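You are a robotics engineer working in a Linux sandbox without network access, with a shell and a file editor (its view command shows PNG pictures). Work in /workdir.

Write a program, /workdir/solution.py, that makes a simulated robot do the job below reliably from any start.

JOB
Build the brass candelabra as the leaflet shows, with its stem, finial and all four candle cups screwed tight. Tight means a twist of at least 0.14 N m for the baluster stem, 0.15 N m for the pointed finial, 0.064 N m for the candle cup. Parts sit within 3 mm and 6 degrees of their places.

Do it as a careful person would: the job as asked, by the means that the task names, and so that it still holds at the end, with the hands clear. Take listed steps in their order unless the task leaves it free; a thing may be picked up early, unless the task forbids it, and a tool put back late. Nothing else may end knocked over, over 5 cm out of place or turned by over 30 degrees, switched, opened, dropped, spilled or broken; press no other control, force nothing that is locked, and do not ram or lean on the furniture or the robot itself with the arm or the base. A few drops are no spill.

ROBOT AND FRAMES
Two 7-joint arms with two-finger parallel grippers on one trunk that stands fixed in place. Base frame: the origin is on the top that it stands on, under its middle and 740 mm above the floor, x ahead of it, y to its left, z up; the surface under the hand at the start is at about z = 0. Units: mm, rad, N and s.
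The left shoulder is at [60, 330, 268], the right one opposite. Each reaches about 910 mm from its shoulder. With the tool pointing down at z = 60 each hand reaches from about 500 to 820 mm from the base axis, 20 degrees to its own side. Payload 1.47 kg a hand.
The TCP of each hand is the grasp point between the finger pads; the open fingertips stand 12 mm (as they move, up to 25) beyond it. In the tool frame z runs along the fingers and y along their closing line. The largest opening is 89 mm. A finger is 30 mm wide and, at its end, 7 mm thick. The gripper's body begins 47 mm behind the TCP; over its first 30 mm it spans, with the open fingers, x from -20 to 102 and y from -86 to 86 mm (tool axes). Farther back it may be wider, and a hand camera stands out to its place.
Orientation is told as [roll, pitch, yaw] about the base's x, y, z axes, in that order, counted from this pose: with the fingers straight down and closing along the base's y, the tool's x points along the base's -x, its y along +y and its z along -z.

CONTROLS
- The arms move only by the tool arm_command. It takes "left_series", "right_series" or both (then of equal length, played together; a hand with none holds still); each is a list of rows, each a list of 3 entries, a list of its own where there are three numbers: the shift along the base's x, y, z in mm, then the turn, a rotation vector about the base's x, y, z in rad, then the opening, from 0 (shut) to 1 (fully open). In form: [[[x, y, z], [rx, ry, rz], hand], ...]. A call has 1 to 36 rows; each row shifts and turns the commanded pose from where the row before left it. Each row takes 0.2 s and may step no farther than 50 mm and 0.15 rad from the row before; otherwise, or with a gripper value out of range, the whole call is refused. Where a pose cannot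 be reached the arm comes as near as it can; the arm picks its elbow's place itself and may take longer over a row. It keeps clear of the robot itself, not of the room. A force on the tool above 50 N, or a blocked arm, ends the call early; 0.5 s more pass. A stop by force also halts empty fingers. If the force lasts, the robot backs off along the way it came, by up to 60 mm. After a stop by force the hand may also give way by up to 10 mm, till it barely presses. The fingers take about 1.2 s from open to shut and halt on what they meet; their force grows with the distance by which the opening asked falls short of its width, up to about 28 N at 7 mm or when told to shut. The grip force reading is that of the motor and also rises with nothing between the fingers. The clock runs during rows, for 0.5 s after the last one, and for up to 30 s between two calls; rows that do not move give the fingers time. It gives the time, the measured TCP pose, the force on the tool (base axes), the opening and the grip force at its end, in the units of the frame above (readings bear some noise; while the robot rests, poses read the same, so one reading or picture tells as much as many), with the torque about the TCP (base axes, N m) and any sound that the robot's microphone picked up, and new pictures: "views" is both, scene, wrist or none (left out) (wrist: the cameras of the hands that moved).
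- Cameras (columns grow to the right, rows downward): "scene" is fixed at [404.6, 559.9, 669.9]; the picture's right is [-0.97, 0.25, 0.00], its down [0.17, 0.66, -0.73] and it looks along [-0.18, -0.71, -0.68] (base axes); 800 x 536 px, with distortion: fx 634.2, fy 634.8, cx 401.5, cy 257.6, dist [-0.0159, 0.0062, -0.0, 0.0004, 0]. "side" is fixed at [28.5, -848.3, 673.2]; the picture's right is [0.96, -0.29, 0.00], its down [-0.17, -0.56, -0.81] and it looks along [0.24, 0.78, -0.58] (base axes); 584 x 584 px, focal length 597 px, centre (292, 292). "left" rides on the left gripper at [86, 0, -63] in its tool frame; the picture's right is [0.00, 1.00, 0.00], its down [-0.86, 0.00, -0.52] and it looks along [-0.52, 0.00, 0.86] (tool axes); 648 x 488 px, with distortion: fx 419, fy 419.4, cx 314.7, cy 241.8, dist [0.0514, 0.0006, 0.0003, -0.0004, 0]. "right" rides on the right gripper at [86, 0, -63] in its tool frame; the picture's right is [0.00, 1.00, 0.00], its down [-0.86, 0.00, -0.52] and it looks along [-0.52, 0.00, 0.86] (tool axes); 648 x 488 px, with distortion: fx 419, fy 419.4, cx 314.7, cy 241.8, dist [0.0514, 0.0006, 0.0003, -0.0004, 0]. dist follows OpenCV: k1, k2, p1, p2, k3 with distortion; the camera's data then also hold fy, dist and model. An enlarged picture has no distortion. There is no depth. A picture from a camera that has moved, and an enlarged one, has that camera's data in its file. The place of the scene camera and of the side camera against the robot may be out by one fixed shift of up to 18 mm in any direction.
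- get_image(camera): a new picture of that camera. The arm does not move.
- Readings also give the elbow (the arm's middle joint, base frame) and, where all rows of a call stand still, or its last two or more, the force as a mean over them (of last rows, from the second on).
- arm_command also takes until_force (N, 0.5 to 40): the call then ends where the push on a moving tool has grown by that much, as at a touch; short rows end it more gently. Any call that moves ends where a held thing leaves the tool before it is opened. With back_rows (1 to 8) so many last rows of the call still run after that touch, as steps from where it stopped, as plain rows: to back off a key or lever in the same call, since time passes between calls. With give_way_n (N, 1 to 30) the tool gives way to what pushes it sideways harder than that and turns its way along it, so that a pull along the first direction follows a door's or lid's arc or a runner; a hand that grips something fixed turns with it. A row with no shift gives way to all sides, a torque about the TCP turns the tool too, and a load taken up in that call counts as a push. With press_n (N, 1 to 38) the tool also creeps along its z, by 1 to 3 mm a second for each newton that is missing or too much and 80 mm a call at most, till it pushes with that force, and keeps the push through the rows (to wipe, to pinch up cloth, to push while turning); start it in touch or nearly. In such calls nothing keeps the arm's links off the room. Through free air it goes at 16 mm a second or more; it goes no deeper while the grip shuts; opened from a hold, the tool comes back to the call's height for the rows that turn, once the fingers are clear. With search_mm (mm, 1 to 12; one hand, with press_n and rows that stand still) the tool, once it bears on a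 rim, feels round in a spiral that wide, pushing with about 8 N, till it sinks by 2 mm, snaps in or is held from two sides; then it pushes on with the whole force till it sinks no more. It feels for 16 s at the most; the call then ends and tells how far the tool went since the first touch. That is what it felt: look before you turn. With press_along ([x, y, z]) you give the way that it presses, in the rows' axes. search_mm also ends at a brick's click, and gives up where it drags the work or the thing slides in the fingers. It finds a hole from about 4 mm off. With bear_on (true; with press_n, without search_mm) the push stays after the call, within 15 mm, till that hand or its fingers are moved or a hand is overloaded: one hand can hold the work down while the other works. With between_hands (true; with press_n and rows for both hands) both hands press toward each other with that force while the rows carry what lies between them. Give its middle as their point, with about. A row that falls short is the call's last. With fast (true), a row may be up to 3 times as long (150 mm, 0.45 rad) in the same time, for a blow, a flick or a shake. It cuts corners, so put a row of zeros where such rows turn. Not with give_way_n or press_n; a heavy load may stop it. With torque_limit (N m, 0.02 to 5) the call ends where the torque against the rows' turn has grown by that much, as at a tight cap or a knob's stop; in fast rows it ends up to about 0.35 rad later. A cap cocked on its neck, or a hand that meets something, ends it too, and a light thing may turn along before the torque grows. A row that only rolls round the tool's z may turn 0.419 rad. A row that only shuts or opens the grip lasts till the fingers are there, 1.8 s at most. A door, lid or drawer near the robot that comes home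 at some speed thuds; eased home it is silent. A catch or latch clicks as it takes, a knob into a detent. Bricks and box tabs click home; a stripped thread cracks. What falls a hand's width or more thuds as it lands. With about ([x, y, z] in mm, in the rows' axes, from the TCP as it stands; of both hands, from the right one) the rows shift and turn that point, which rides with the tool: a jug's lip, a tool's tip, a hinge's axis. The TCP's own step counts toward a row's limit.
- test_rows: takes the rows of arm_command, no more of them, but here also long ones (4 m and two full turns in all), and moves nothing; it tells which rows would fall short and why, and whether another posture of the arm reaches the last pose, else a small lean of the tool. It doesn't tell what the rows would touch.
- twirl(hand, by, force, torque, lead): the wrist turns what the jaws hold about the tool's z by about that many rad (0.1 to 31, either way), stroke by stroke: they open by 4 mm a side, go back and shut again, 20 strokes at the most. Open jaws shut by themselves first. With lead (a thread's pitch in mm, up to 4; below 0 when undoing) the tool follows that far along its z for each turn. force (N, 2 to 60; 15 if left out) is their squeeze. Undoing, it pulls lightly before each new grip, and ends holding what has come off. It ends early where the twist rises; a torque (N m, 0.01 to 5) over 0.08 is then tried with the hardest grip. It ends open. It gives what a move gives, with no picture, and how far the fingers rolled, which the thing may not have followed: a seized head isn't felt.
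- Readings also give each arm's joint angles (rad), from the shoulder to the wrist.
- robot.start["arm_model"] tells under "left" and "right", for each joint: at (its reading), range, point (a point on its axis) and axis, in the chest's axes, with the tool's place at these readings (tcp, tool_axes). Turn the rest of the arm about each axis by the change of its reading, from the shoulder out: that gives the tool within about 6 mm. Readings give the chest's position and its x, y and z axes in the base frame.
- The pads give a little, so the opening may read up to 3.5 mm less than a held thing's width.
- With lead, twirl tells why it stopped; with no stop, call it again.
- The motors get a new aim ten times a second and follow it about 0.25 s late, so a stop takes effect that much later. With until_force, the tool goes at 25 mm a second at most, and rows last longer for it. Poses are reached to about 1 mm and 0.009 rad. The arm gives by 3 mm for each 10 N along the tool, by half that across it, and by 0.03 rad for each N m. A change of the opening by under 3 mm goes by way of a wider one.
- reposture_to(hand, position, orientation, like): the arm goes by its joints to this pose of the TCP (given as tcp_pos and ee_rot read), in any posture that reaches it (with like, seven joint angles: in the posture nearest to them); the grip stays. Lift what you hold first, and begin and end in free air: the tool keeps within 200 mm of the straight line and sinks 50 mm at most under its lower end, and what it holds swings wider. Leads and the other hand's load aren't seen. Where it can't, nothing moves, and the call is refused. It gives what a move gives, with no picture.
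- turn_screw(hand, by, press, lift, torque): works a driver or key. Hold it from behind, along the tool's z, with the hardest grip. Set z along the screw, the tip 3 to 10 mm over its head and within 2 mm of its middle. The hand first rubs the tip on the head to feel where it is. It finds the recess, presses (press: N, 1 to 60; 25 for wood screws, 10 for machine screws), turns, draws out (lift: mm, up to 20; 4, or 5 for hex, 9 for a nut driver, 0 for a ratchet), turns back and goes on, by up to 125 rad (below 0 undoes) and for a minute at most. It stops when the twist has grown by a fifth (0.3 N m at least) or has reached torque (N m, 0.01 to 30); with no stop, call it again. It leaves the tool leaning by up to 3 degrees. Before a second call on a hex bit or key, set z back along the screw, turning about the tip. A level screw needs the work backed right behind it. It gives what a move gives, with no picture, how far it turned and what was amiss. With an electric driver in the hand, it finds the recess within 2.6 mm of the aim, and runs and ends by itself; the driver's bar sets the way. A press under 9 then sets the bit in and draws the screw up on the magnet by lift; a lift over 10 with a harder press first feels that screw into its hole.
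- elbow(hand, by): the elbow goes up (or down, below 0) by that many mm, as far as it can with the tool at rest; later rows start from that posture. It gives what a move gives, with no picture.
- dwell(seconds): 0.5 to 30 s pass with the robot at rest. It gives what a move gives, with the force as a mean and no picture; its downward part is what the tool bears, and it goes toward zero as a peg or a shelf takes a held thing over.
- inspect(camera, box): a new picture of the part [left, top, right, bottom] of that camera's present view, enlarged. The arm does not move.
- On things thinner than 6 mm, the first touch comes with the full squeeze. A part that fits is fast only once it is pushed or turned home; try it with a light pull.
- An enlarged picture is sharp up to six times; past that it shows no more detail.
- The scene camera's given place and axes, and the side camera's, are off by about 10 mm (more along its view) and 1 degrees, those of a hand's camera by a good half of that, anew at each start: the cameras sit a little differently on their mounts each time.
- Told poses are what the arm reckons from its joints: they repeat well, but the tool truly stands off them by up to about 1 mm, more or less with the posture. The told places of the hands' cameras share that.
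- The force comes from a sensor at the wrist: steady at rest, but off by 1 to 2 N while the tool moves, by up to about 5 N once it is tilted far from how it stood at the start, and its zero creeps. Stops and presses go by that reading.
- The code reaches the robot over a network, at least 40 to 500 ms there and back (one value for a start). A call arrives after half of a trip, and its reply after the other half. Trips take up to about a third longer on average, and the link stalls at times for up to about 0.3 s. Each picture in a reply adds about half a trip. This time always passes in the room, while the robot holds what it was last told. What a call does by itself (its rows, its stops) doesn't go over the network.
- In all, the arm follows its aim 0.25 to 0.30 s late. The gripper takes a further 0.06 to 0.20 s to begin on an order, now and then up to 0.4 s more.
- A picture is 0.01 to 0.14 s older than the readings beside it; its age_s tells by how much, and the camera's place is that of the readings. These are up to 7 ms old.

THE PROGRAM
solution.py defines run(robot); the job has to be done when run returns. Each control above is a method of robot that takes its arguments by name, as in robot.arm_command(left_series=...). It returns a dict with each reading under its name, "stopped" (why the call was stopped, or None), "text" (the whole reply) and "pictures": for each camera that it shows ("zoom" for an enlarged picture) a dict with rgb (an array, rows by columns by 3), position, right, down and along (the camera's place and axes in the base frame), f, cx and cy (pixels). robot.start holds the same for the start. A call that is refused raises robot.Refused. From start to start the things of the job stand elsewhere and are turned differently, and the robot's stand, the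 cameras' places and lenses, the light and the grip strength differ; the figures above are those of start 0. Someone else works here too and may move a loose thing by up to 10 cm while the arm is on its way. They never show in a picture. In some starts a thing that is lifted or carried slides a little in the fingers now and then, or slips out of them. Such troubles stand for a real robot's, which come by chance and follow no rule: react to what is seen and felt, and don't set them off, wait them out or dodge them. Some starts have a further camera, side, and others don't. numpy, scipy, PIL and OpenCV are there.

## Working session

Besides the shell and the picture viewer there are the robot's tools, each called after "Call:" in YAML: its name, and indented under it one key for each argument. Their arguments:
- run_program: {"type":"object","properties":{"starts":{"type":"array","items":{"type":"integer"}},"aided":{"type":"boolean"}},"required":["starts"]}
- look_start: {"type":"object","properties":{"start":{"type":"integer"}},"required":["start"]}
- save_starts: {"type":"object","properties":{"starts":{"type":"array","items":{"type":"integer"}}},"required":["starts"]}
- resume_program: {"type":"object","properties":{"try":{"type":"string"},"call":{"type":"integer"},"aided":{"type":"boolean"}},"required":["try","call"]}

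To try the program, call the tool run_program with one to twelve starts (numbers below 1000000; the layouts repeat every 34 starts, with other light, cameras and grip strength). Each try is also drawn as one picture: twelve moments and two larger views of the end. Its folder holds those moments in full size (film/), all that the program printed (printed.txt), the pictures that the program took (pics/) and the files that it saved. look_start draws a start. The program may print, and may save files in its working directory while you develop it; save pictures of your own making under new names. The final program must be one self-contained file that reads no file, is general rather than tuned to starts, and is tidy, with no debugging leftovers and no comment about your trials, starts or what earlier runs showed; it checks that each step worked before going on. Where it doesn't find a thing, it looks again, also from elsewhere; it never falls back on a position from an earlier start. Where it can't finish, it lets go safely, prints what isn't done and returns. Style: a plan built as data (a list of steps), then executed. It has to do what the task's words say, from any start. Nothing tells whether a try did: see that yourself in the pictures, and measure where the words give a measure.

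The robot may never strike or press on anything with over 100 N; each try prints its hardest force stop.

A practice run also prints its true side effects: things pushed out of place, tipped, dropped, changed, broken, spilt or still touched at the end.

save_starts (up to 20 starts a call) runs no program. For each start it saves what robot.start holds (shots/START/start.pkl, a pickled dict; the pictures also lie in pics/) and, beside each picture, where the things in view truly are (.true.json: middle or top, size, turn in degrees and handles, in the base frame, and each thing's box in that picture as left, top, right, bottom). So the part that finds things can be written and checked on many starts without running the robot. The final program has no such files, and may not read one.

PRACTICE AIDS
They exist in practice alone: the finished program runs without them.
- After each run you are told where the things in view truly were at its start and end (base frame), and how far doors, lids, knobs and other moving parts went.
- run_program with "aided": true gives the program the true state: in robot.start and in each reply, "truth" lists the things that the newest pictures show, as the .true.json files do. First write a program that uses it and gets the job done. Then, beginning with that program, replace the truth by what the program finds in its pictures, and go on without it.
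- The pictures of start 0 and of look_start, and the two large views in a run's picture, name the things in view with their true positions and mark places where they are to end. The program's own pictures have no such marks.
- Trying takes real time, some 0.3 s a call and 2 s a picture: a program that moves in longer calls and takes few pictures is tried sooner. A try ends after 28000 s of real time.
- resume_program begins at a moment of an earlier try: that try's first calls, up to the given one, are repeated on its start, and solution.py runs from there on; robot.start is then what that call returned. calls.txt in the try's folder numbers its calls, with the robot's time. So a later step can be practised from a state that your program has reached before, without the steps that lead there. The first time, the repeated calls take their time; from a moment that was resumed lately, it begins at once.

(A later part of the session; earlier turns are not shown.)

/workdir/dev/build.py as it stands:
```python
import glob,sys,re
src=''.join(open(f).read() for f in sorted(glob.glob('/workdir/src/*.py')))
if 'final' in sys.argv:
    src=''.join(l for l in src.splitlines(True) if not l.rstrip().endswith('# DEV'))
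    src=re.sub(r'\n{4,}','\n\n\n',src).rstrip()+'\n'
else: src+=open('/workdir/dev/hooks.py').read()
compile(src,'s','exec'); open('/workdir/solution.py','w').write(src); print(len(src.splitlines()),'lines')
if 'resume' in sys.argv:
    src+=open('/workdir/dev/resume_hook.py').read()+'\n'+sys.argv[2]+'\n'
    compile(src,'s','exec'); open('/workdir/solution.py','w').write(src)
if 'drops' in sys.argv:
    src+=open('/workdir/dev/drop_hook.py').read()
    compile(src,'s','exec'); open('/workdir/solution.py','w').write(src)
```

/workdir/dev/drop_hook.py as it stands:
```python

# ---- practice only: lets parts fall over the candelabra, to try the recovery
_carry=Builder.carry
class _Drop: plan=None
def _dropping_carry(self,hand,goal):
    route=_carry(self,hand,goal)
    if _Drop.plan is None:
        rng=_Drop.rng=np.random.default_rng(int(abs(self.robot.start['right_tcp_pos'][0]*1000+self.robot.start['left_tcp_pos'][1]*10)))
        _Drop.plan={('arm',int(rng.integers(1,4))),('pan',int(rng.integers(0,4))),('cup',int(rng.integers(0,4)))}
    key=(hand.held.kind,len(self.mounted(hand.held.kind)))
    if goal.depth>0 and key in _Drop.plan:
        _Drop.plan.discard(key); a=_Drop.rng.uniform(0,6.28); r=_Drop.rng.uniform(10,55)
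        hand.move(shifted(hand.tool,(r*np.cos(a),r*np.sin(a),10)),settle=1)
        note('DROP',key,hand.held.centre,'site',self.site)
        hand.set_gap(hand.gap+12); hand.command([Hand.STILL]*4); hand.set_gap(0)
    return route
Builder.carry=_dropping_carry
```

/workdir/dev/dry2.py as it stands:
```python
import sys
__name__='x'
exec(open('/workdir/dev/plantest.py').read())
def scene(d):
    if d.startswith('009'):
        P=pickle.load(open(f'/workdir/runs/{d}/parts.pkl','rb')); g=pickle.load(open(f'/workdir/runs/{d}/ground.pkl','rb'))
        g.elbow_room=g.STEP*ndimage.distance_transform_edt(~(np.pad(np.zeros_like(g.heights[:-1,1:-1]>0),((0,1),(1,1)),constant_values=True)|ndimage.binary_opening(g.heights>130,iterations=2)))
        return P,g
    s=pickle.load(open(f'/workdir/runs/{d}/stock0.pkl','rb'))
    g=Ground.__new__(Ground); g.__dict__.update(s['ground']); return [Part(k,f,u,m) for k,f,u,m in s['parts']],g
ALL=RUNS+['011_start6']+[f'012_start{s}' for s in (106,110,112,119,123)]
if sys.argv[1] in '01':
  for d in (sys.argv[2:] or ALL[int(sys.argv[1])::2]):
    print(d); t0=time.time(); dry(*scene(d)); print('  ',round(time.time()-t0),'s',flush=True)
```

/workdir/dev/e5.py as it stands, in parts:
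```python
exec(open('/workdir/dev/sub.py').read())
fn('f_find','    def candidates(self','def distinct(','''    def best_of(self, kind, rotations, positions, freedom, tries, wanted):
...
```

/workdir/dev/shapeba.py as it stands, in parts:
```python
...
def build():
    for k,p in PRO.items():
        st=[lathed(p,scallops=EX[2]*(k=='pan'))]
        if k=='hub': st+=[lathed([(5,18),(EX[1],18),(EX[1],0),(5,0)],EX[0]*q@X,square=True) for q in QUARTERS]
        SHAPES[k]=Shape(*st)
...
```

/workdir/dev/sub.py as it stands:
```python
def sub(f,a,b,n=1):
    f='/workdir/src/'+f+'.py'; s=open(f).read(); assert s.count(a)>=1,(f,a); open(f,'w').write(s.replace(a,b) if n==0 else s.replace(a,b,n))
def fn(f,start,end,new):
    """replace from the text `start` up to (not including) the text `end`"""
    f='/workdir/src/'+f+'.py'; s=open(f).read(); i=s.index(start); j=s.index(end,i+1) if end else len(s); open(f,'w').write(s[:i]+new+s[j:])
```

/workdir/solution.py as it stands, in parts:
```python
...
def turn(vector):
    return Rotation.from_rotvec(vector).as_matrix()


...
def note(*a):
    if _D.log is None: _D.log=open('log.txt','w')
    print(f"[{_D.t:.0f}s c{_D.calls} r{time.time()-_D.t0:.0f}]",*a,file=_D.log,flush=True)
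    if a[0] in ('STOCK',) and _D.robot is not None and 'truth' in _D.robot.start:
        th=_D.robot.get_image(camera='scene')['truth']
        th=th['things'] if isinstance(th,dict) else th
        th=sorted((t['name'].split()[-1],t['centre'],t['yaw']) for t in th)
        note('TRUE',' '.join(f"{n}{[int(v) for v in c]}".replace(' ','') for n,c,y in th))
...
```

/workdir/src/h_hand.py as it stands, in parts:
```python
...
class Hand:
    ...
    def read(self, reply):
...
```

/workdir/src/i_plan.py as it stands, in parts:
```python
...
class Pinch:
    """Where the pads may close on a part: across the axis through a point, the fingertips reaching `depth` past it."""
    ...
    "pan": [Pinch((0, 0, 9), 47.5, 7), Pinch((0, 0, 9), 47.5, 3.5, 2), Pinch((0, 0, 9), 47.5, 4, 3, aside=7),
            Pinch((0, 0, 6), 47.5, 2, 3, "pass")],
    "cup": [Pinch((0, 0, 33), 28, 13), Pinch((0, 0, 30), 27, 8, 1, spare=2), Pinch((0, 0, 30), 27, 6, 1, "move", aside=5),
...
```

```bash
cd /workdir; cat > /tmp/ed.py <<'EOF'
exec(open('dev/sub.py').read())
sub('i_plan','''            Pinch((0, 0, 6), 47.5, 2, 3, "pass")],''','''            Pinch((0, 0, 6), 47.5, 2, 3, "pass"), Pinch((0, 0, 4), 46, 1.5, 8, "move", 2, aside=11)],''')
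EOF
python3 /tmp/ed.py; python3 dev/build.py; time THR=12 timeout 500 python3 dev/dry2.py 0 021_start257 2>&1 | tail -30
```

```text
2198 lines
021_start257
   SITE [300.24 -29.17  24.21] 3.0 [296.  -8.] 2.6079671
   11 s
real	0m11.710s
user	0m11.828s
sys	0m0.064s
```

```bash
cd /workdir; cat dev/dry2.py | head -60; (THR=12 timeout 280 python3 dev/dry2.py 0 020_start219 020_start220 020_start222 2>&1 | tail -30) ; python3 dev/build.py final; python3 dev/lint.py | tail -30
```

```text
import sys
__name__='x'
exec(open('/workdir/dev/plantest.py').read())
def scene(d):
    if d.startswith('009'):
        P=pickle.load(open(f'/workdir/runs/{d}/parts.pkl','rb')); g=pickle.load(open(f'/workdir/runs/{d}/ground.pkl','rb'))
        g.elbow_room=g.STEP*ndimage.distance_transform_edt(~(np.pad(np.zeros_like(g.heights[:-1,1:-1]>0),((0,1),(1,1)),constant_values=True)|ndimage.binary_opening(g.heights>130,iterations=2)))
        return P,g
    s=pickle.load(open(f'/workdir/runs/{d}/stock0.pkl','rb'))
    g=Ground.__new__(Ground); g.__dict__.update(s['ground']); return [Part(k,f,u,m) for k,f,u,m in s['parts']],g
ALL=RUNS+['011_start6']+[f'012_start{s}' for s in (106,110,112,119,123)]
if sys.argv[1] in '01':
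  for d in (sys.argv[2:] or ALL[int(sys.argv[1])::2]):
    print(d); t0=time.time(); dry(*scene(d)); print('  ',round(time.time()-t0),'s',flush=True)
020_start219
   SITE [304.4  103.98  24.31] 2.5 [304.4  103.98] 2.5
   PICK arm [196. 332.  12.] tilt 79 pinch 7 cost 13.2 fetch l[199. 344.  34.] lean 30 c1.8 bring l[491. 468.  31.] lean 38 c5.4
   16 s
020_start220
   SITE [311.01 -30.89  24.05] 1.5 [311.01 -30.89] 1.5
   19 s
020_start222
   SITE [264.62  35.86  24.09] 1.1973516 [264.62  35.86] 1.1973516
   20 s
2129 lines
unused local heights in lying_poses
unused local probes in tumbled_poses
unused local probes in views_of
unused local repeat in best_fit
unused local lowest in __init__
unused local refusal in swing
unused local ring in __init__
unused local kind in loose
unused local kind in mounted
unused local spacing in giver
unused local boxes in giver
unused local frame in spun
unused local pivot in slid
unused local height in carry_low
unused local within in neighbours
unused local tree in neighbours
unused local relays in take
unused local beyond in site_costs
unused local lifted in choose_site
unused local grasp in lambda
unused local tools in lambda
unused local grasp in lambda
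unused local goal in routes_from_above
unused local grasps in routes_from_above
unused local grasp in lambda
unused local tools in lambda
unused globals ['run']
unknown attrs []
unused defs ['run']
long lines [756, 1785]
```

```bash
cd /workdir; cat dev/build.py; sed -n '756p;1785p' solution.py; grep -n "refusal" solution.py; grep -n -i "DEV\|debug\|note(\|trace(\|record(\|start[0-9]\|open(" solution.py; sed -n 1,330p solution.py
```

```text
import glob,sys,re
src=''.join(open(f).read() for f in sorted(glob.glob('/workdir/src/*.py')))
if 'final' in sys.argv:
    src=''.join(l for l in src.splitlines(True) if not l.rstrip().endswith('# DEV'))
    src=re.sub(r'\n{4,}','\n\n\n',src).rstrip()+'\n'
else: src+=open('/workdir/dev/hooks.py').read()
compile(src,'s','exec'); open('/workdir/solution.py','w').write(src); print(len(src.splitlines()),'lines')
if 'resume' in sys.argv:
    src+=open('/workdir/dev/resume_hook.py').read()+'\n'+sys.argv[2]+'\n'
    compile(src,'s','exec'); open('/workdir/solution.py','w').write(src)
if 'drops' in sys.argv:
    src+=open('/workdir/dev/drop_hook.py').read()
    compile(src,'s','exec'); open('/workdir/solution.py','w').write(src)
        leaflets = ndimage.binary_dilation(tall, iterations=12) & (self.places[..., 0] > 400) & ndimage.binary_opening(hull > 4, iterations=6)
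PROBES = [np.zeros(3)] + [radius * turn(Z * (k + 0.3) * 2 * np.pi / count) @ X for radius, count in ((1.2, 5), (2.4, 9)) for k in range(count)]
921:        except self.robot.Refused as refusal:
"""Builds the brass candelabra: finds its parts with the hand cameras, then follows the leaflet."""
import contextlib
import copy
import heapq
import itertools
from collections.abc import Callable
from dataclasses import dataclass

import cv2
import numpy as np
from scipy import ndimage
from scipy.interpolate import CubicSpline
from scipy.optimize import least_squares
from scipy.spatial import cKDTree
from scipy.spatial.transform import Rotation

cv2.setNumThreads(1)

# ---------------------------------------------------------------- poses (mm, rad; 4 x 4 matrices)

X, Y, Z = np.eye(3)
TOOL_DOWN = np.diag([-1.0, 1.0, -1.0])


def pose(position=(0, 0, 0), rotation=np.eye(3)):
    result = np.eye(4)
    result[:3, :3], result[:3, 3] = rotation, position
    return result


def turn(vector):
    return Rotation.from_rotvec(vector).as_matrix()


def rotation_vector(matrix):
    return Rotation.from_matrix(matrix).as_rotvec()


def inverse(frame):
    return pose(-frame[:3, :3].T @ frame[:3, 3], frame[:3, :3].T)


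def apply(frame, points):
    return points @ frame[:3, :3].T + frame[:3, 3]


def shifted(frame, shift):
    return pose(frame[:3, 3] + shift, frame[:3, :3])


def turned(frame, vector, about):
    rotation = turn(vector)
    return pose(about + rotation @ (frame[:3, 3] - about), rotation @ frame[:3, :3])


def tool_down(position, yaw):
    """The tool pointing down, its camera looking towards the bearing `yaw`."""
    return pose(position, turn(yaw * Z) @ TOOL_DOWN)


def unit(vectors):
    return vectors / (np.linalg.norm(vectors, axis=-1, keepdims=True) + 1e-12)


def length(vector):
    return float(np.linalg.norm(vector))


def apart(places, place):
    """Distances on the table, heights left aside."""
    return np.linalg.norm(np.asarray(places)[..., :2] - np.asarray(place)[..., :2], axis=-1)


def bearing(vector):
    return float(np.arctan2(vector[1], vector[0]))


def angle(first, second):
    return float(np.arccos(np.clip(unit(first) @ unit(second), -1, 1)))


def nearest_rotation(matrix):
    u, _, vt = np.linalg.svd(matrix)
    return u @ vt


def grid(*axes):
    return np.stack(np.meshgrid(*axes, indexing="ij"), -1).astype(np.float32)


# ---------------------------------------------------------------- shapes of the parts

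def resample(corners, step):
    """The polyline through the corners, with points at most `step` apart."""
    corners = np.array(corners, float)
    pieces = [np.linspace(a, b, int(np.ceil(length(b - a) / step)), endpoint=False) for a, b in itertools.pairwise(corners)]
    return np.concatenate(pieces + [corners[-1:]])


def lathed(profile, at=(0, 0, 0), square=False, scallops=0.0):
    """Rings round a vertical axis, from (radius, height) corners listed with the metal on their left."""
    profile = resample(profile, 1.6)
    count = 24 if square else 8 * int(np.clip(profile[:, 0].max() / 1.9, 4, 22))
    around = np.arange(count) * 2 * np.pi / count
    ring = np.c_[np.cos(around), np.sin(around), np.zeros(count)]
    if square:
        ring /= np.abs(ring).max(1, keepdims=True)
    radius = profile[:, :1] + scallops * np.cos(12 * around) * (profile[:, :1] > 15) * profile[:, 1:] / 10
    return np.maximum(radius, 0.01)[..., None] * ring + profile[:, 1:, None] * Z + at


def bent_tube(path, radius):
    """Rings along a smooth curve through (x, z) corners."""
    curve = CubicSpline(np.r_[0, np.cumsum(np.linalg.norm(np.diff(path, axis=0), axis=1))], np.insert(path, 1, 0, 1))
    along = np.arange(0, curve.x[-1], 1.5)
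    across = np.cross(Y, unit(curve(along, 1)))[:, None]
    around = np.arange(24)[:, None] * 2 * np.pi / 24
    return curve(along)[:, None] + radius * (np.cos(around) * across + np.sin(around) * Y)


class Shape:
    """A surface made of stacks of rings: its facets and the edges between them."""

    def __init__(self, *stacks):
        centres, normals, edges = [], [], []
        for rings in stacks:
            onward = np.roll(rings, -1, 1)
            normal = unit(np.cross(onward[:-1] - rings[1:], onward[1:] - rings[:-1]))
            centres.append((rings[:-1] + rings[1:] + onward[:-1] + onward[1:]).reshape(-1, 3) / 4)
            normals.append(normal.reshape(-1, 3))
            for start, end, *sides in ((rings[1:-1], onward[1:-1], normal[:-1], normal[1:]),
                                       (rings[:-1], rings[1:], normal, np.roll(normal, 1, 1))):
                edges.append(np.stack([(start + end) / 2, end - start, *sides], 2).reshape(-1, 4, 3))
        self.points, self.normals = np.concatenate(centres), np.concatenate(normals)
        self.edges = np.concatenate(edges)
        self.sharp = (self.edges[:, 2] * self.edges[:, 3]).sum(1) < 0.75
        low, high = self.points.min(0), self.points.max(0)
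        self.middle, self.height, self.span = (low + high) / 2, high[2], length(high - low)
        spaced = np.unique((self.points // 4).astype(int), axis=0, return_index=True)[1]
        spaced = np.random.default_rng(0).permutation(spaced)
        self.skin, normals = self.points[spaced], self.normals[spaced]
        self.tree = cKDTree(self.points)
        self.inside, outside = self.skin - 1.5 * normals, self.skin + 5 * normals
        outside = outside[(self.distance(outside) > 3.5) & (((outside - self.middle) * normals).sum(1) > 0)]
        self.outside = np.resize(outside, self.inside.shape)
        self.heart = self.inside[np.linalg.norm(self.inside - self.middle, axis=1).argmin()]
        self.girth = min(high - low)

    def distance(self, points):
        """How far points lie outside the surface (negative within)."""
        distance, nearest = self.tree.query(points)
        return distance * np.sign(((points - self.points[nearest]) * self.normals[nearest]).sum(-1))


HOLE_CIRCLE, ARM_REACH = 19.0, 71.7
QUARTERS = [turn(Z * k * np.pi / 2) for k in range(4)]
SHAPES = {
    "foot": Shape(lathed([(56, 0), (57.8, 0), (57.8, 4.2), (55, 5), (45, 9), (35, 14.5), (25, 21), (19, 26.5), (16, 31),
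                          (15.1, 33.7), (3.8, 33.7), (3.8, 46.8), (3.1, 48), (0, 48)])),
    "stem": Shape(lathed([(0, 0), (15, 0), (15, 4.3), (10, 10.5), (10, 16), (11.4, 22), (14, 29), (14.7, 35), (14.8, 42),
                          (14, 48), (13, 55), (11.7, 62), (10.4, 70), (9, 78), (8, 86.5), (10.5, 90), (11.2, 92),
                          (8.5, 97), (9, 99), (13, 104), (13, 105.2), (2.9, 105.2), (2.9, 133), (2, 135), (0, 135)])),
    "hub": Shape(lathed([(3.2, 2), (3.2, 0), (26.5, 0), (27.9, 1.4), (27.9, 16.3), (26.5, 18), (3.2, 18), (3.2, 16)]),
                 *(lathed([(5, 18), (4, 18), (4, 0), (5, 0)], HOLE_CIRCLE * quarter @ X, square=True)
                   for quarter in QUARTERS)),
    "finial": Shape(lathed([(0, 0), (9.9, 0), (9.9, 3.4), (7, 7), (6.7, 18), (7.5, 21), (6, 26), (10, 33), (11.8, 38),
                            (11.8, 43), (9.9, 49), (5.7, 57.4), (1, 68), (0, 68)])),
    "arm": Shape(lathed([(0, 0), (3, 0), (4, 1.6), (4, 17), (5.5, 17), (5.5, 31.8), (0, 31.8)], square=True),
                 bent_tube([(5.3, 25.4), (17.3, 30.3), (21.7, 28.3), (32.2, 17.7), (41.6, 6.9), (47.2, 4.3), (60.2, 5.3),
                            (64.9, 9.3), (71.2, 20.5), (71.7, 26.8), (71.7, 34)], 4.3),
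                 lathed([(4.3, 34), (7, 36.8), (4.7, 39.8), (10, 43.3), (10, 46), (2.7, 46), (2.7, 57), (1.9, 58), (0, 58)],
                        ARM_REACH * X)),
    "pan": Shape(lathed([(3.8, 1), (3.8, 0), (21.8, 0), (24, 10), (22.4, 10), (20.8, 2.3), (3.8, 2.3), (3.8, 1)],
                        scallops=0.55)),
    "cup": Shape(lathed([(0, 0), (9.9, 0), (9.9, 3), (7.5, 6.5), (8, 9), (9.5, 12), (12.9, 15.6), (13.4, 22), (13.4, 30),
                         (13.8, 36), (14.4, 40), (14.4, 41.5), (11.4, 41.5), (11.4, 20), (0, 20)])),
}

# ---------------------------------------------------------------- kinematics

class Chain:
    """Forward and inverse kinematics of one arm, for many poses at once."""

    def __init__(self, start, side):
        model, chest = start["arm_model"][side], np.array(start["chest position"])
        self.at, self.limits = np.array(model["at"]), np.array(model["range"]).T
        self.points, self.axes = np.array(model["point"]) + chest, unit(np.array(model["axis"]))
        self.tool = pose(np.array(model["tcp"]) + chest, nearest_rotation(np.array(model["tool_axes"]).T))
        self.cross = np.array([np.cross(np.eye(3), axis) for axis in self.axes])
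        self.shoulder = self.points[0]

    def forward(self, joints):
        """Tool poses, and the point and axis of every joint."""
        count = len(joints)
        rotation, origin = np.tile(np.eye(3), (count, 1, 1)), np.zeros((count, 3))
        points, axes = np.empty((count, 7, 3)), np.empty((count, 7, 3))
        for i, cross in enumerate(self.cross):
            points[:, i], axes[:, i] = rotation @ self.points[i] + origin, rotation @ self.axes[i]
            by = (joints[:, i] - self.at[i])[:, None, None]
            rotation = rotation @ (np.eye(3) + np.sin(by) * cross + (1 - np.cos(by)) * (cross @ cross))
            origin = points[:, i] - rotation @ self.points[i]
        frames = np.tile(np.eye(4), (count, 1, 1))
        frames[:, :3, :3], frames[:, :3, 3] = rotation, origin
        return frames @ self.tool, points, axes

    def solve(self, frames, seeds, steps=20):
        """Newton's method from the seeds, whose third joint is kept; gives the joints and whether each pose was reached."""
        joints = np.array(seeds, float)
        for _ in range(steps):
            tools, points, axes = self.forward(joints)
            error = np.c_[(frames[:, :3, 3] - tools[:, :3, 3]) / 300,
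                          rotation_vector(frames[:, :3, :3] @ tools[:, :3, :3].transpose(0, 2, 1))]
            jacobian = np.concatenate([np.cross(axes, tools[:, None, :3, 3] - points) / 300, axes], 2)
            jacobian[:, 2] = 0
            if np.abs(error).max() < 1e-3:
                break
            normal = jacobian.transpose(0, 2, 1) @ jacobian + 2e-4 * np.eye(6)
            change = (jacobian @ np.linalg.solve(normal, error[..., None]))[..., 0]
            joints += change / np.maximum(1, np.abs(change).max(1, keepdims=True) / 0.5)
            joints[:, 0::2] = (joints[:, 0::2] + np.pi) % (2 * np.pi) - np.pi
        inside = ((joints > self.limits[0] + 0.06) & (joints < self.limits[1] - 0.06)).all(1)
        return joints, inside & (np.abs(error).max(1) < 2e-3)

    def strain(self, joints):
        """How awkward postures are: the plain one has the elbow up and the wrist bent, but not turned."""
        margin = np.minimum(joints - self.limits[0], self.limits[1] - joints)
        return (0.6 * np.abs(joints[:, 2]) + 0.5 * np.abs(joints[:, 4]) + 3 * np.maximum(0, np.abs(joints[:, 4]) - 2)
                + 4 * np.maximum(0, 0.4 - joints[:, 5]) + 50 * (joints[:, 5] < 0.1)
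                + 4 * np.maximum(0, 0.35 - margin).sum(1) + np.maximum(0, joints[:, 3] - 2.6))

    def roll_room(self, joints, way):
        """How far the last joint can roll the tool about its z (way 1) or back (way -1)."""
        return self.limits[1, 6] - way * np.sign(self.axes[6] @ self.tool[:3, 2]) * joints[..., 6]

    def solve_anew(self, frames):
        """Several postures for each pose, from seeds with the elbow and the wrist set differently, and which of them reach it."""
        wrists = frames[:, :3, 3] - 220 * frames[:, :3, 2] - self.shoulder
        seeds = np.tile([[-0.7 * elbow, 0, elbow, 1.3, wrist, bend, 0.0] for elbow, wrist, bend in
                         ((0, 0, 1.2), (0, 1.5, 1), (0, -1.5, 1), (0.7, 0, 1.2), (-0.7, 0, 1.2))], (len(frames), 1, 1))
        seeds[..., 0] += self.axes[0, 2] * np.arctan2(wrists[:, 1], wrists[:, 0])[:, None]
        frames, seeds, shape = np.repeat(frames, seeds.shape[1], 0), seeds.reshape(-1, 7), seeds.shape
        tools, _, axes = self.forward(seeds)
        seeds[:, 6] = np.arctan2((np.cross(tools[:, :3, 0], frames[:, :3, 0]) * axes[:, 6]).sum(1), (tools * frames)[:, :3, 0].sum(1))
        joints, reached = self.solve(frames, seeds)
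        return joints.reshape(shape), reached.reshape(shape[:2])

    def posture(self, frame):
        """The least awkward posture that reaches a pose."""
        joints, reached = self.solve_anew(frame[None])
        return joints[0, np.argmin(self.strain(joints[0]) + 100 * ~reached[0])]

    def links(self, joints):
        """For each posture, the centres of balls that fill the arm's links from the elbow on, then the gripper and its camera."""
        tools, points, axes = self.forward(joints)
        forearm = axes[:, 4] * np.sign(((points[:, 3] - points[:, 4]) * axes[:, 4]).sum(1))[:, None]
        corners = [points[:, 2], points[:, 3], points[:, 4] + 260 * forearm, points[:, 4], points[:, 6]]
        balls = [a + share * (b - a) for (a, b), count in zip(itertools.pairwise(corners), (1, 2, 5, 2))
                 for share in np.arange(1, count + 1) / count]
        return np.stack(balls + [tools[:, :3] @ point for point in ((0, 0, -110, 1), (86, 0, -80, 1))], 1)

# ---------------------------------------------------------------- pictures

CAMERA_ON_TOOL = pose((86, 0, -63), nearest_rotation(np.array([[0, 1, 0], [-0.8564, 0, -0.5163], [-0.5163, 0, 0.8564]]).T))


def ramp(values, low, high):
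    return np.clip((np.float32(values) - low) / (high - low), 0, 1)


class Lens:
    """What is learnt about a hand camera: how it really sits on its mount, and its colour cast."""

    def __init__(self):
        self.mount = np.eye(4)
        self.offsets = []
        self.table_tint = np.zeros(2)
        self.beside_fingers = None

    def remount(self, error):
        self.mount = pose(error[:3], turn(np.array(error[3:]) / 1000))


class View:
    """An undistorted picture, with the pose of the tool that took it."""

    def __init__(self, picture, lens, tcp):
        self.lens = lens
        self.screens = self.load = np.zeros((0, 3))  # points on what stands in the way, and on what the hand holds
        self.focal = np.array([picture["f"], picture.get("fy", picture["f"])])
        self.centre = np.array([picture["cx"], picture["cy"]])
        self.rgb = np.ascontiguousarray(picture["rgb"])
        if "dist" in picture:
            matrix = np.r_[np.c_[np.diag(self.focal), self.centre], [Z]]
            maps = cv2.initUndistortRectifyMap(matrix, np.array(picture["dist"], float), None, matrix,
                                               self.rgb.shape[1::-1], cv2.CV_32FC1)
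            self.rgb = cv2.remap(self.rgb, *maps, cv2.INTER_LINEAR, borderMode=cv2.BORDER_REPLICATE)
        self.size = np.array(self.rgb.shape[1::-1])
        axes = nearest_rotation(np.array([picture["right"], picture["down"], picture["along"]]).T)
        tool = pose(picture["position"], axes) @ inverse(CAMERA_ON_TOOL)
        lens.offsets.append(tcp - tool[:3, 3])
        self.tool = shifted(tool, np.mean(lens.offsets, 0))

    @property
    def camera(self):
        return self.tool @ CAMERA_ON_TOOL @ self.lens.mount

    def project(self, points):
        local = apply(inverse(self.camera).astype(points.dtype), points)
        return (local[..., :2] / np.maximum(local[..., 2:], 1) * self.focal + self.centre).astype(np.float32)

    def sample(self, image, points):
        pixels = self.project(points)
        return cv2.remap(image, pixels.reshape(len(points), -1, 2), None, cv2.INTER_LINEAR).reshape(*points.shape[:-1], -1)

    def sees(self, points):
        pixels = self.project(points)
        return ((pixels > 10) & (pixels < self.size - 11)).all(-1)

    def cropped(self, point, radius):
        """The part of the view round a point."""
        middle, half = self.project(point), radius * self.pixels_per_mm(point) + 14
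        low, high = np.clip([middle - half, middle + half], 0, self.size).astype(int)
        part = copy.copy(self)
        part.rgb, part.centre, part.size = self.rgb[low[1]:high[1], low[0]:high[0]], self.centre - low, high - low
        return part

    def hues(self):
        """Redness and yellowness of every pixel, relative to the table's."""
        logs = np.log(cv2.GaussianBlur(self.rgb.astype(np.float32), (0, 0), 0.8) + 6)
        return logs[..., :2] - logs[..., 1:] - np.float32(self.lens.table_tint)
```

```bash
cd /workdir; cat > /tmp/ed.py <<'EOF'
exec(open('dev/sub.py').read())
sub('h_hand','''        except self.robot.Refused as refusal:
            note("refused", refusal)  # DEV
''','''        except self.robot.Refused:
            note("refused")  # DEV
''')
sub('g_ground','''        leaflets = ndimage.binary_dilation(tall, iterations=12) & (self.places[..., 0] > 400) & ndimage.binary_opening(hull > 4, iterations=6)
''','''        leaflets = ndimage.binary_dilation(tall, iterations=12) & ndimage.binary_opening(hull > 4, iterations=6)
        leaflets &= self.places[..., 0] > 400
''')
sub('l_build','''PROBES = [np.zeros(3)] + [radius * turn(Z * (k + 0.3) * 2 * np.pi / count) @ X for radius, count in ((1.2, 5), (2.4, 9)) for k in range(count)]
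''','''PROBES = [np.zeros(3)] + [radius * turn(Z * (k + 0.3) * 2 * np.pi / count) @ X
                          for radius, count in ((1.2, 5), (2.4, 9)) for k in range(count)]
''')
s=open('dev/build.py').read()
s=s.replace("""    src=re.sub(r'\\n{4,}'""","""    src=re.sub(r'\\n+# -------','\\n\\n\\n# -------',src)
    src=re.sub(r'\\n{4,}'""")
open('dev/build.py','w').write(s)
EOF
python3 /tmp/ed.py; python3 dev/build.py final; python3 dev/lint.py | tail -4; sed -n 330,730p solution.py
```

```text
2134 lines
unused globals ['run']
unknown attrs []
unused defs ['run']
long lines []
    def hues(self):
        """Redness and yellowness of every pixel, relative to the table's."""
        logs = np.log(cv2.GaussianBlur(self.rgb.astype(np.float32), (0, 0), 0.8) + 6)
        return logs[..., :2] - logs[..., 1:] - np.float32(self.lens.table_tint)

    def brass(self):
        """How much each pixel looks like brass, glare included (0 to 1)."""
        red, yellow = self.hues().transpose(2, 0, 1)
        needed = 0.55 * np.maximum(red, 0) * ramp(-np.float32(self.rgb[..., 0]), -235, -170)
        hue = ramp(yellow - needed, 0.03, 0.14) * ramp(self.rgb[..., 1], 22, 42) * ramp(red, -0.1, -0.03)
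        return np.maximum(hue, ramp(self.rgb[..., 0], 225, 245))

    def table(self):
        """How much each pixel looks like the bare table (0 to 1)."""
        return (1 - ramp(np.linalg.norm(self.hues(), axis=2), 0.07, 0.12)) * ramp(self.rgb[..., 1], 25, 45)

    def rays(self, pixels):
        return np.c_[(pixels - self.centre) / self.focal, np.ones(len(pixels))]

    def pixels_per_mm(self, point):
        return self.focal[0] / length(point - self.camera[:3, 3])


def shared_marks(views):
    """Marks that two views both show: the views' numbers and the two sight lines, in their cameras' axes."""
    sift, matcher = cv2.SIFT_create(1000, contrastThreshold=0.008, enable_precise_upscale=True), cv2.BFMatcher()
    features = []
    for view in views:
        grey = np.uint8(255 * np.sqrt(cv2.cvtColor(view.rgb, cv2.COLOR_RGB2GRAY) / 255))
        spots, descriptors = sift.detectAndCompute(grey, None)
        features.append((unit(view.rays(cv2.KeyPoint_convert(spots))), descriptors))
    owners, rays = [], []
    for i, j in itertools.combinations(range(len(views)), 2):
        matches = sorted((best.distance / second.distance, best.queryIdx, best.trainIdx)
                         for best, second in matcher.knnMatch(features[i][1], features[j][1], k=2))
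        for ratio, first, second in matches[:60]:
            if ratio < 0.75:
                owners.append((i, j))
                rays.append((features[i][0][first], features[j][0][second]))
    return np.array(owners), np.array(rays)


def crossing(views, owners, rays):
    """How far each pair of sight lines miss each other, and the height where they pass."""
    cameras = np.array([view.camera for view in views])[owners]
    origins, lines = cameras[..., :3, 3], (cameras[..., :3, :3] @ rays[..., None])[..., 0]
    base, normal = origins[:, 1] - origins[:, 0], np.cross(lines[:, 0], lines[:, 1])
    reach = (np.cross(base, lines[:, 1]) * normal).sum(1) / (normal ** 2).sum(1)
    return (base * unit(normal)).sum(1) * 400 / np.maximum(reach, 100), origins[:, 0, 2] + reach * lines[:, 0, 2]


def finger_distance(views):
    """Each pixel's distance from the outline of the fingers (negative on them): they alone are dark in every view."""
    grey = np.mean([np.sqrt(cv2.cvtColor(view.rgb, cv2.COLOR_RGB2GRAY) / 255) for view in views], 0)
    lower = grey[len(grey) * 3 // 4:]
    dark = grey < (np.quantile(lower, 0.15) + np.quantile(lower, 0.8)) / 2
    labels = ndimage.label(ndimage.binary_opening(dark, iterations=2))[0]
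    dark = np.isin(labels, 1 + np.argsort(np.bincount(labels.ravel())[1:])[-2:])
    return np.where(dark, 0.5 - ndimage.distance_transform_edt(dark), ndimage.distance_transform_edt(~dark) - 0.5)


def finger_outline():
    """Points on the edges that outline the open fingers, in the tool's frame."""
    edges = (((12, 43.7, 10.5), (-11, 43.7, 10.5)), ((-12.9, 43.7, 7), (-12.9, 43.7, -4)),
             ((16, 48, 10.5), (16, 50.5, 10.5)), ((16, 51.1, 10), (16, 51.1, 3)))
    points = np.concatenate([np.linspace(start, end, 8) for start, end in edges])
    return np.concatenate([points, points * [1, -1, 1]])


def calibrate(lens, views):
    """Finds how the camera sits: sight lines to one mark have to meet, and the fingers have to be where it sees them."""
    owners, rays = shared_marks(views)
    distance, fingers = finger_distance(views), apply(views[0].tool, finger_outline())
    lens.beside_fingers = np.float32(distance > 4)

    def misfit(error):
        lens.remount(error)
        local = apply(inverse(views[0].camera), fingers)
        pixels = local[:, :2] / local[:, 2:] * views[0].focal + views[0].centre
        off = ndimage.map_coordinates(distance, pixels.T[::-1], order=1, mode="nearest")
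        off *= ramp((views[0].size - pixels).min(1), 2, 12)
        return np.r_[off, crossing(views, owners, rays)[0], 0.05 * error]

    error = np.zeros(6)
    for loss, scale in (("soft_l1", 5), ("cauchy", 2), ("cauchy", 0.8)):
        miss, height = crossing(views, owners, rays)
        likely = (np.abs(miss) < 5 * scale + 5) & (height > -40) & (height < 250)
        owners, rays = owners[likely], rays[likely]
        error = least_squares(misfit, error, loss=loss, f_scale=scale).x
        lens.remount(error)
    return error


def learn_table_tint(lens, views):
    """The commonest hue in the views is the table's."""
    hues = np.concatenate([view.hues()[::6, ::6].reshape(-1, 2) for view in views])
    greenish = hues[hues[:, 0] < np.quantile(hues[:, 0], 0.5)]
    lens.table_tint = lens.table_tint + np.median(greenish, 0)


# ---------------------------------------------------------------- fitting a shape to the edges in pictures

def visible_edges(shape, frame, view):
    """Points on the edges that the view shows, the direction across each, and which of them are outlines."""
    eye = apply(inverse(frame), view.camera[:3, 3])
    middle, along, left, right = shape.edges.transpose(1, 0, 2)
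    sight = unit(eye - middle)
    facing = np.c_[(left * sight).sum(1), (right * sight).sum(1)]
    outline = facing[:, 0] * facing[:, 1] < 0
    shown = outline | (shape.sharp & (facing > 0).all(1))
    middle, along, sight, outward = middle[shown], along[shown], sight[shown], (left + right)[shown]
    across = np.where(shape.sharp[shown, None], np.cross(along, sight), outward - sight * (outward * sight).sum(1)[:, None])
    across = unit(across) * np.where((across * outward).sum(1) < 0, -1, 1)[:, None]
    points = apply(frame, middle)

    cell = 1.6 * view.pixels_per_mm(frame[:3, 3])
    everything = np.concatenate([points, apply(frame, shape.points - 1.7 * shape.normals), view.screens])
    cells = np.clip(view.project(everything), 0, view.size) // cell @ [1, view.size[0] // cell + 1]
    cells, depth = cells.astype(int), np.linalg.norm(everything - view.camera[:3, 3], axis=1)
    nearest, count = np.full(cells.max() + 1, np.inf), len(points)
    np.minimum.at(nearest, cells[count:], depth[count:])
    keep = np.flatnonzero((depth[:count] < nearest[cells[:count]] + 4) & view.sees(points))
    keep = keep[np.unique((middle[keep] // 1.5).astype(int), axis=0, return_index=True)[1]]
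    return points[keep], across[keep] @ frame[:3, :3].T, outline[shown][keep]


def edge_marks(view, image, points, across, outline, reach):
    """The strongest changes met across each edge point: how far off they are (mm), and how strong (0 to 1)."""
    step = max(1 / view.pixels_per_mm(points[0]), reach / 30)
    offsets = np.arange(-int(reach / step) - 4, int(reach / step) + 5) * step
    sideways = np.cross(across, unit(points - view.camera[:3, 3]))
    lines = points[:, None] + offsets[:, None] * across[:, None]
    profile = np.mean([view.sample(image, lines + shift * sideways[:, None]) for shift in (-0.5, -0.17, 0.17, 0.5)], 0)
    slope = np.linalg.norm(ndimage.gaussian_filter1d(profile[..., :3], 1.0, axis=1, order=1), axis=2)
    drop = np.roll(profile[..., 3], 3, 1) - np.roll(profile[..., 3], -3, 1)
    drop = np.where(outline[:, None], np.maximum(drop, 0), np.maximum(np.abs(drop), 0.25))
    before, after = np.roll(slope, 1, 1), np.roll(slope, -1, 1)
    strength = (slope > before) * (slope >= after) * slope ** 2 / (slope ** 2 + 0.012 ** 2) * (0.15 + 0.85 * drop)
    strength[:, :3] = strength[:, -3:] = 0
    place = offsets + step * (after - before) / (2 * np.maximum(2 * slope - before - after, 1e-9))
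    best = np.argsort(-strength, axis=1)[:, :4]
    return np.take_along_axis(place, best, 1), np.take_along_axis(strength, best, 1)


def edge_image(view):
    return np.dstack([np.sqrt(view.rgb / np.float32(255)), view.brass()])


def fit(shape, frame, views, slack, axes=np.eye(3), reach=(5, 2, 1), play=0.3):
    """Moves a shape onto its edges in the views; gives its pose and the share of its edges that were found.

    slack: how far it may shift along (mm) and turn about (degrees) the axes; play: how far a view may be off (mm).
    """
    images = [edge_image(view) for view in views]
    stiffness = 1 / np.r_[slack[:3], np.radians(slack[3:]), np.full(2 * len(views), play)] ** 2
    moved, support = np.zeros(len(stiffness)), 0.0
    for width in reach:
        centre, rows, marks = apply(frame, shape.middle), [], []
        for k, (view, image) in enumerate(zip(views, images)):
            points, across, outline = visible_edges(shape, frame, view)
            if len(points) > 10:
                row = np.zeros((len(points), len(stiffness)))
                row[:, :6] = np.c_[across @ axes, np.cross(points - centre, across) @ axes]
                row[:, 6 + 2 * k:8 + 2 * k] = across @ view.camera[:3, :2]
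                rows.append(row)
                marks.append(edge_marks(view, image, points, across, outline, width + play))
        if not rows:
            return frame, 0.0
        rows, (places, strengths) = np.concatenate(rows), np.concatenate(marks, 1)
        change = np.r_[np.zeros(6), moved[6:]]
        moved[6:] = 0
        for blur in np.geomspace(width / 2, max(width / 5, play * 0.7), 12):
            pull = strengths * np.exp(-0.5 * ((places - (rows @ change)[:, None]) / blur) ** 2)
            weight = pull / (pull.sum(1, keepdims=True) + 0.3) / (3 * blur) ** 2
            normal = rows.T @ (rows * weight.sum(1, keepdims=True)) + np.diag(stiffness)
            change = np.linalg.solve(normal, rows.T @ (weight * places).sum(1) - stiffness * moved)
        moved += change
        frame = shifted(turned(frame, axes @ change[3:6], centre), axes @ change[:3])
        support = float(pull.max(1).mean())
    return frame, support


# ---------------------------------------------------------------- finding the parts

WORK_AREA = np.array([[-40, -500], [680, 660]])
COUNTS = {"foot": 1, "stem": 1, "pan": 4, "hub": 1, "finial": 1, "cup": 4, "arm": 4}
USUAL_RATING = {"foot": 0.056, "stem": 0.125, "pan": 0.082, "hub": 0.072, "finial": 0.2, "cup": 0.125, "arm": 0.14}
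PEG_TOP = 16.0


def laid_flat(view, image, height, step):
    """The image as it falls on a level plane over the work area, in cells of `step` mm (x down, y across)."""
    camera = inverse(view.camera)
    to_camera = np.c_[step * camera[:3, 1], step * camera[:3, 0], apply(camera, np.r_[WORK_AREA[0], height])]
    scale = image.shape[1] / view.size[0]
    to_pixels = np.r_[np.c_[np.diag(view.focal) * scale, (view.centre + 0.5) * scale - 0.5], [Z]] @ to_camera
    size = (np.diff(WORK_AREA, axis=0)[0, ::-1] // step).astype(int)
    return cv2.warpPerspective(image, to_pixels, size, flags=cv2.INTER_LINEAR | cv2.WARP_INVERSE_MAP)


class BrassVolume:
    """For every small cell over the table, the share of the views that see brass through it."""

    STEP, LOW = 2.0, np.r_[WORK_AREA[0], -6]

    def __init__(self, views):
        votes = []
        for view in views:
            brass = cv2.morphologyEx(view.brass(), cv2.MORPH_CLOSE, np.ones((3, 3)))
            weight = (0.5 + 0.5 * np.maximum(brass, view.table())) * view.lens.beside_fingers
            votes.append(np.uint8(255 * np.dstack([brass * weight, weight])))
        levels = []
        for height in np.arange(self.LOW[2], 150, self.STEP):
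            total = sum(laid_flat(view, vote, height, self.STEP).astype(np.uint16) for view, vote in zip(views, votes))
            levels.append(np.uint8(total[..., 0] * np.float32(250) / (total[..., 1] + 130)))
        self.cells = np.stack(levels, -1)

    def at(self, points):
        index = np.moveaxis((points - np.float32(self.LOW)) / self.STEP + 0.5, -1, 0).astype(np.intp)
        return self.cells.ravel()[np.ravel_multi_index(index, self.cells.shape, mode="clip")] / np.float32(250)

    def seeds(self):
        return np.argwhere(self.cells[::2, ::2, ::2] > 120) * 2 * self.STEP + self.LOW

    def erase(self, shape, frame):
        """Takes a part that has been found out of the volume."""
        seeds = np.argwhere(self.cells > 60)
        seeds = seeds[np.linalg.norm(seeds * self.STEP + self.LOW - apply(frame, shape.middle), axis=1) < shape.span]
        explained = shape.distance(apply(inverse(frame), seeds * self.STEP + self.LOW)) < 3
        self.cells[tuple(seeds[explained].T)] = 60

    def match(self, shape, rotations, positions, count):
        """How well each pose fits: brass inside the shape and none just outside it."""
        scores = []
        probes = np.float32([shape.inside[:count], shape.outside[:count]]).reshape(-1, 3)
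        for i in range(0, len(positions), 2000):
            points = probes @ np.float32(rotations[i:i + 2000]).transpose(0, 2, 1) + np.float32(positions[i:i + 2000, None])
            values = self.at(points).reshape(len(points), 2, -1).mean(2)
            sunk = np.maximum(-points[:, :points.shape[1] // 2, 2].min(1) - 2, 0)
            scores.append(values[:, 0] - values[:, 1] - 0.02 * sunk)
        return np.concatenate(scores)

    def climb(self, shape, frame, freedom, random):
        """Improves a pose by random trials; freedom scales the three shifts and the three turns."""
        centre, rotation = apply(frame, shape.middle), frame[:3, :3]
        for size in np.geomspace(3, 0.6, 7):
            trials = random.normal(size=(60, 6)) * freedom * size * np.r_[1, 1, 1, [3 / shape.span] * 3]
            trials[0] = 0
            rotations = turn(trials[:, 3:]) @ rotation
            scores = self.match(shape, rotations, centre + trials[:, :3] - rotations @ shape.middle, 300)
            best = trials[np.argsort(-scores)[:5]].mean(0)
            centre, rotation = centre + best[:3], turn(best[3:]) @ rotation
        return float(scores.max()), pose(centre - rotation @ shape.middle, rotation)

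    def spots(self):
        """The places on the table that have brass just above them."""
        seeds = self.seeds()
        return np.unique(np.r_[seeds[seeds[:, 2] < 40], [self.LOW]] * [1, 1, 0], axis=0)

    def upright_poses(self, kind):
        positions = np.concatenate([self.spots() + z * Z for z in ((0, PEG_TOP) if kind == "pan" else (0,))])
        return np.broadcast_to(np.eye(3), (len(positions), 3, 3)), positions

    def lying_poses(self, kind):
        """The likeliest poses of a part that has come to rest on its side or on its head."""
        shape, spots = SHAPES[kind], self.spots()
        tips = turn(np.outer(np.linspace(-2, 2, 61), X) if kind == "arm" else np.outer(np.linspace(0, np.pi, 61), Y))
        heights = ((shape.middle - shape.skin) @ tips[:, 2].T).max(0)
        stable = [tips[i] for i in range(5, 61) if heights[i] == heights[i - 5:i + 6].min() and tips[i, 2, 2] < 0.9]
        turns = np.array([turn(Z * by) @ tip for tip in stable for by in np.arange(36) * np.pi / 18])
        shifts = -np.c_[(turns @ shape.heart)[:, :2], (shape.skin @ turns[:, 2].T).min(0)]
        rotations, positions = np.tile(turns, (len(spots), 1, 1)), (spots[:, None] + shifts).reshape(-1, 3)
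        best = np.argsort(-self.match(shape, rotations, positions, 20))[:10000]
        return rotations[best], positions[best]

    def tumbled_poses(self, kind):
        """For the cells that stand out most in each patch of the table, the turns that suit them best."""
        shape, seeds = SHAPES[kind], self.seeds()
        seeds = seeds[(seeds[:, 2] > 0) & (seeds[:, 2] < 60)]
        ring = 0.6 * shape.girth * np.array([turn(Z * k * np.pi / 4) @ X for k in range(8)])
        standing_out = self.at(seeds) - self.at(seeds[:, None] + ring).mean(1)
        seeds = seeds[np.argsort(-standing_out)[:np.sum(standing_out > 0.1)]]
        patch = seeds[:, :2] // 16 @ [1, 1000]
        seeds = seeds[np.sort(np.concatenate([np.flatnonzero(patch == label)[:6] for label in np.unique(patch)] + [[]]).astype(int))[:900]]
        turns = Rotation.random(4000 if kind == "arm" else 400, rng=0).as_matrix()
        probes = np.float32((shape.inside[:16] - shape.heart) @ turns.transpose(0, 2, 1))
        best = np.array([np.argsort(-self.at(probes + np.float32(seed)).sum(1))[:30] for seed in seeds], int).ravel()
        return turns[best], np.repeat(seeds, 30, 0) - turns[best] @ shape.heart

    def best_of(self, kind, rotations, positions, freedom, tries, wanted):
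        """Improves the best of some poses; gives the best distinct ones, with their scores."""
        shape, random = SHAPES[kind], np.random.default_rng(0)
        starts = distinct(kind, self.match(shape, rotations, positions, 100), rotations, positions, 14, tries * wanted, 4)
        if not starts:
            return []
        scores, frames = map(np.array, zip(*(self.climb(shape, pose(positions[i], rotations[i]), freedom, random) for i in starts)))
        return [(scores[i], frames[i]) for i in distinct(kind, scores, frames[:, :3, :3], frames[:, :3, 3], 10, wanted, 2)]

    def candidates(self, kind, upright, wanted):
        """Likely poses for a kind of part, standing upright or lying anyhow, with their scores."""
        if upright:
            return self.best_of(kind, *self.upright_poses(kind), (1, 1, 0, 0, 0, 0), 2, wanted)
        return (self.best_of(kind, *self.tumbled_poses(kind), (1, 1, 1, 1, 1, 1), 8, wanted)
                + self.best_of(kind, *self.lying_poses(kind), (1, 1, 0, 0, 0, 1), 4, wanted))


def distinct(kind, scores, rotations, positions, spacing, count, per_spot):
    """The numbers of the best poses, leaving out those that are much like a better one or would crowd one spot."""
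    marks = np.array([(0, 0, 0), (ARM_REACH, 0, 58), (55, 0, 4)] if kind == "arm" else [(0, 0, 0), (0, 0, max(SHAPES[kind].height, 30))])
    marks, middles = marks @ rotations.transpose(0, 2, 1) + positions[:, None], rotations @ SHAPES[kind].middle + positions
    left, chosen = np.argsort(-scores), []
    while len(left) and len(chosen) < count:
        best = left[0]
        chosen.append(best)
        left = left[np.linalg.norm(marks[left] - marks[best], axis=2).max(1) > spacing]
        if kind != "arm" and np.sum(apart(middles[chosen], middles[best]) < 30) >= per_spot:
            left = left[apart(middles[left], middles[best]) > 30]
    return chosen


@dataclass(eq=False)
class Part:
    kind: str
    frame: np.ndarray
    support: float = 0.0
    mounted: bool = False
    tight: bool = False
    checked: bool = False  # seen in its seat since it was last let go

    @property
    def shape(self):
        return SHAPES[self.kind]

    @property
    def centre(self):
        return apply(self.frame, self.shape.middle)

    @property
    def skin(self):
        return apply(self.frame, self.shape.skin)

    @property
    def tilt(self):
        return angle(self.frame[:3, 2], Z)

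    def overlaps(self, other):
        if length(self.centre - other.centre) > (self.shape.span + other.shape.span) / 2:
            return False
        return any((first.shape.distance(apply(inverse(first.frame), second.skin)) < 1.5).mean() > 0.22
                   for first, second in ((self, other), (other, self)))


def views_of(part, views):
    """Cut-outs of up to eight views that show the part clear of the fingers, the closest first."""
    probes = part.skin[:20, None]
    shown = [view for view in views if view.sees(probes).all() and view.sample(view.lens.beside_fingers, probes).min() > 0.5]
    shown.sort(key=lambda view: -view.pixels_per_mm(part.centre))
    return [view.cropped(part.centre, 0.8 * part.shape.span + 10) for view in shown[:8]]


def best_fit(kind, frame, views, slack, **options):
    """Fits a part to the views, trying several turns where its holes or scallops make that matter."""
    repeat, tries = {"hub": (np.pi / 2, 5), "pan": (np.pi / 6, 2)}.get(kind, (0, 1))
    starts = [frame @ pose(rotation=turn(Z * repeat * k / tries)) for k in range(tries)]
    frame, support = max((fit(SHAPES[kind], start, views, slack, **options) for start in starts), key=lambda fitted: fitted[1])
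    return Part(kind, shifted(frame, max(0, -apply(frame, SHAPES[kind].points)[:, 2].min()) * Z), support)


def find_parts(views, wanted, known=(), least=0.4):
    """Looks in the views for so many parts of each kind, apart from the known ones; the plainest are taken first."""
    volume, found = BrassVolume(views), []
    for part in known:
        volume.erase(part.shape, part.frame)
    for (upright, needed), kind in itertools.product(((True, 0.55), (False, 0.6), (False, 0.55), (True, least), (False, least)), wanted):
        missing = wanted[kind] - sum(part.kind == kind for part in found)
        if not missing or (upright and kind == "arm"):
            continue
        rated = []
        for score, frame in volume.candidates(kind, upright, missing + 3):
            slack = (2, 2, 1, 0.1, 0.1, 10) if upright else (2, 2, 3, 5, 5, 5)
            part = best_fit(kind, frame, views_of(Part(kind, frame), views), slack, reach=(4, 2), play=0.6)
            rated.append((score * part.support / USUAL_RATING[kind], part))
        for rating, part in sorted(rated, key=lambda entry: -entry[0]):
            if missing and rating > needed and not any(part.overlaps(other) for other in [*known, *found]):
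                found.append(part)
                volume.erase(part.shape, part.frame)
                missing -= 1
    return found


# ---------------------------------------------------------------- everything else on the table

POSTS = {(60, 330): 68, (60, -330): 68, (0, 0): 52}  # the robot's own, and how far from their axes it keeps its grippers
LEAFLET_SLOPE = 1.8  # the leaflets stand at the back, leaning away from the robot


def plane_sweep(views, levels, step):
    """For each level and cell: how many views see it, the share that see bare table through it, and how their colours differ."""
    images = []
    for view in views:
        table, light = view.table(), np.log(cv2.GaussianBlur(np.float32(view.rgb[..., 1]), (0, 0), 1.2) + 6)
```

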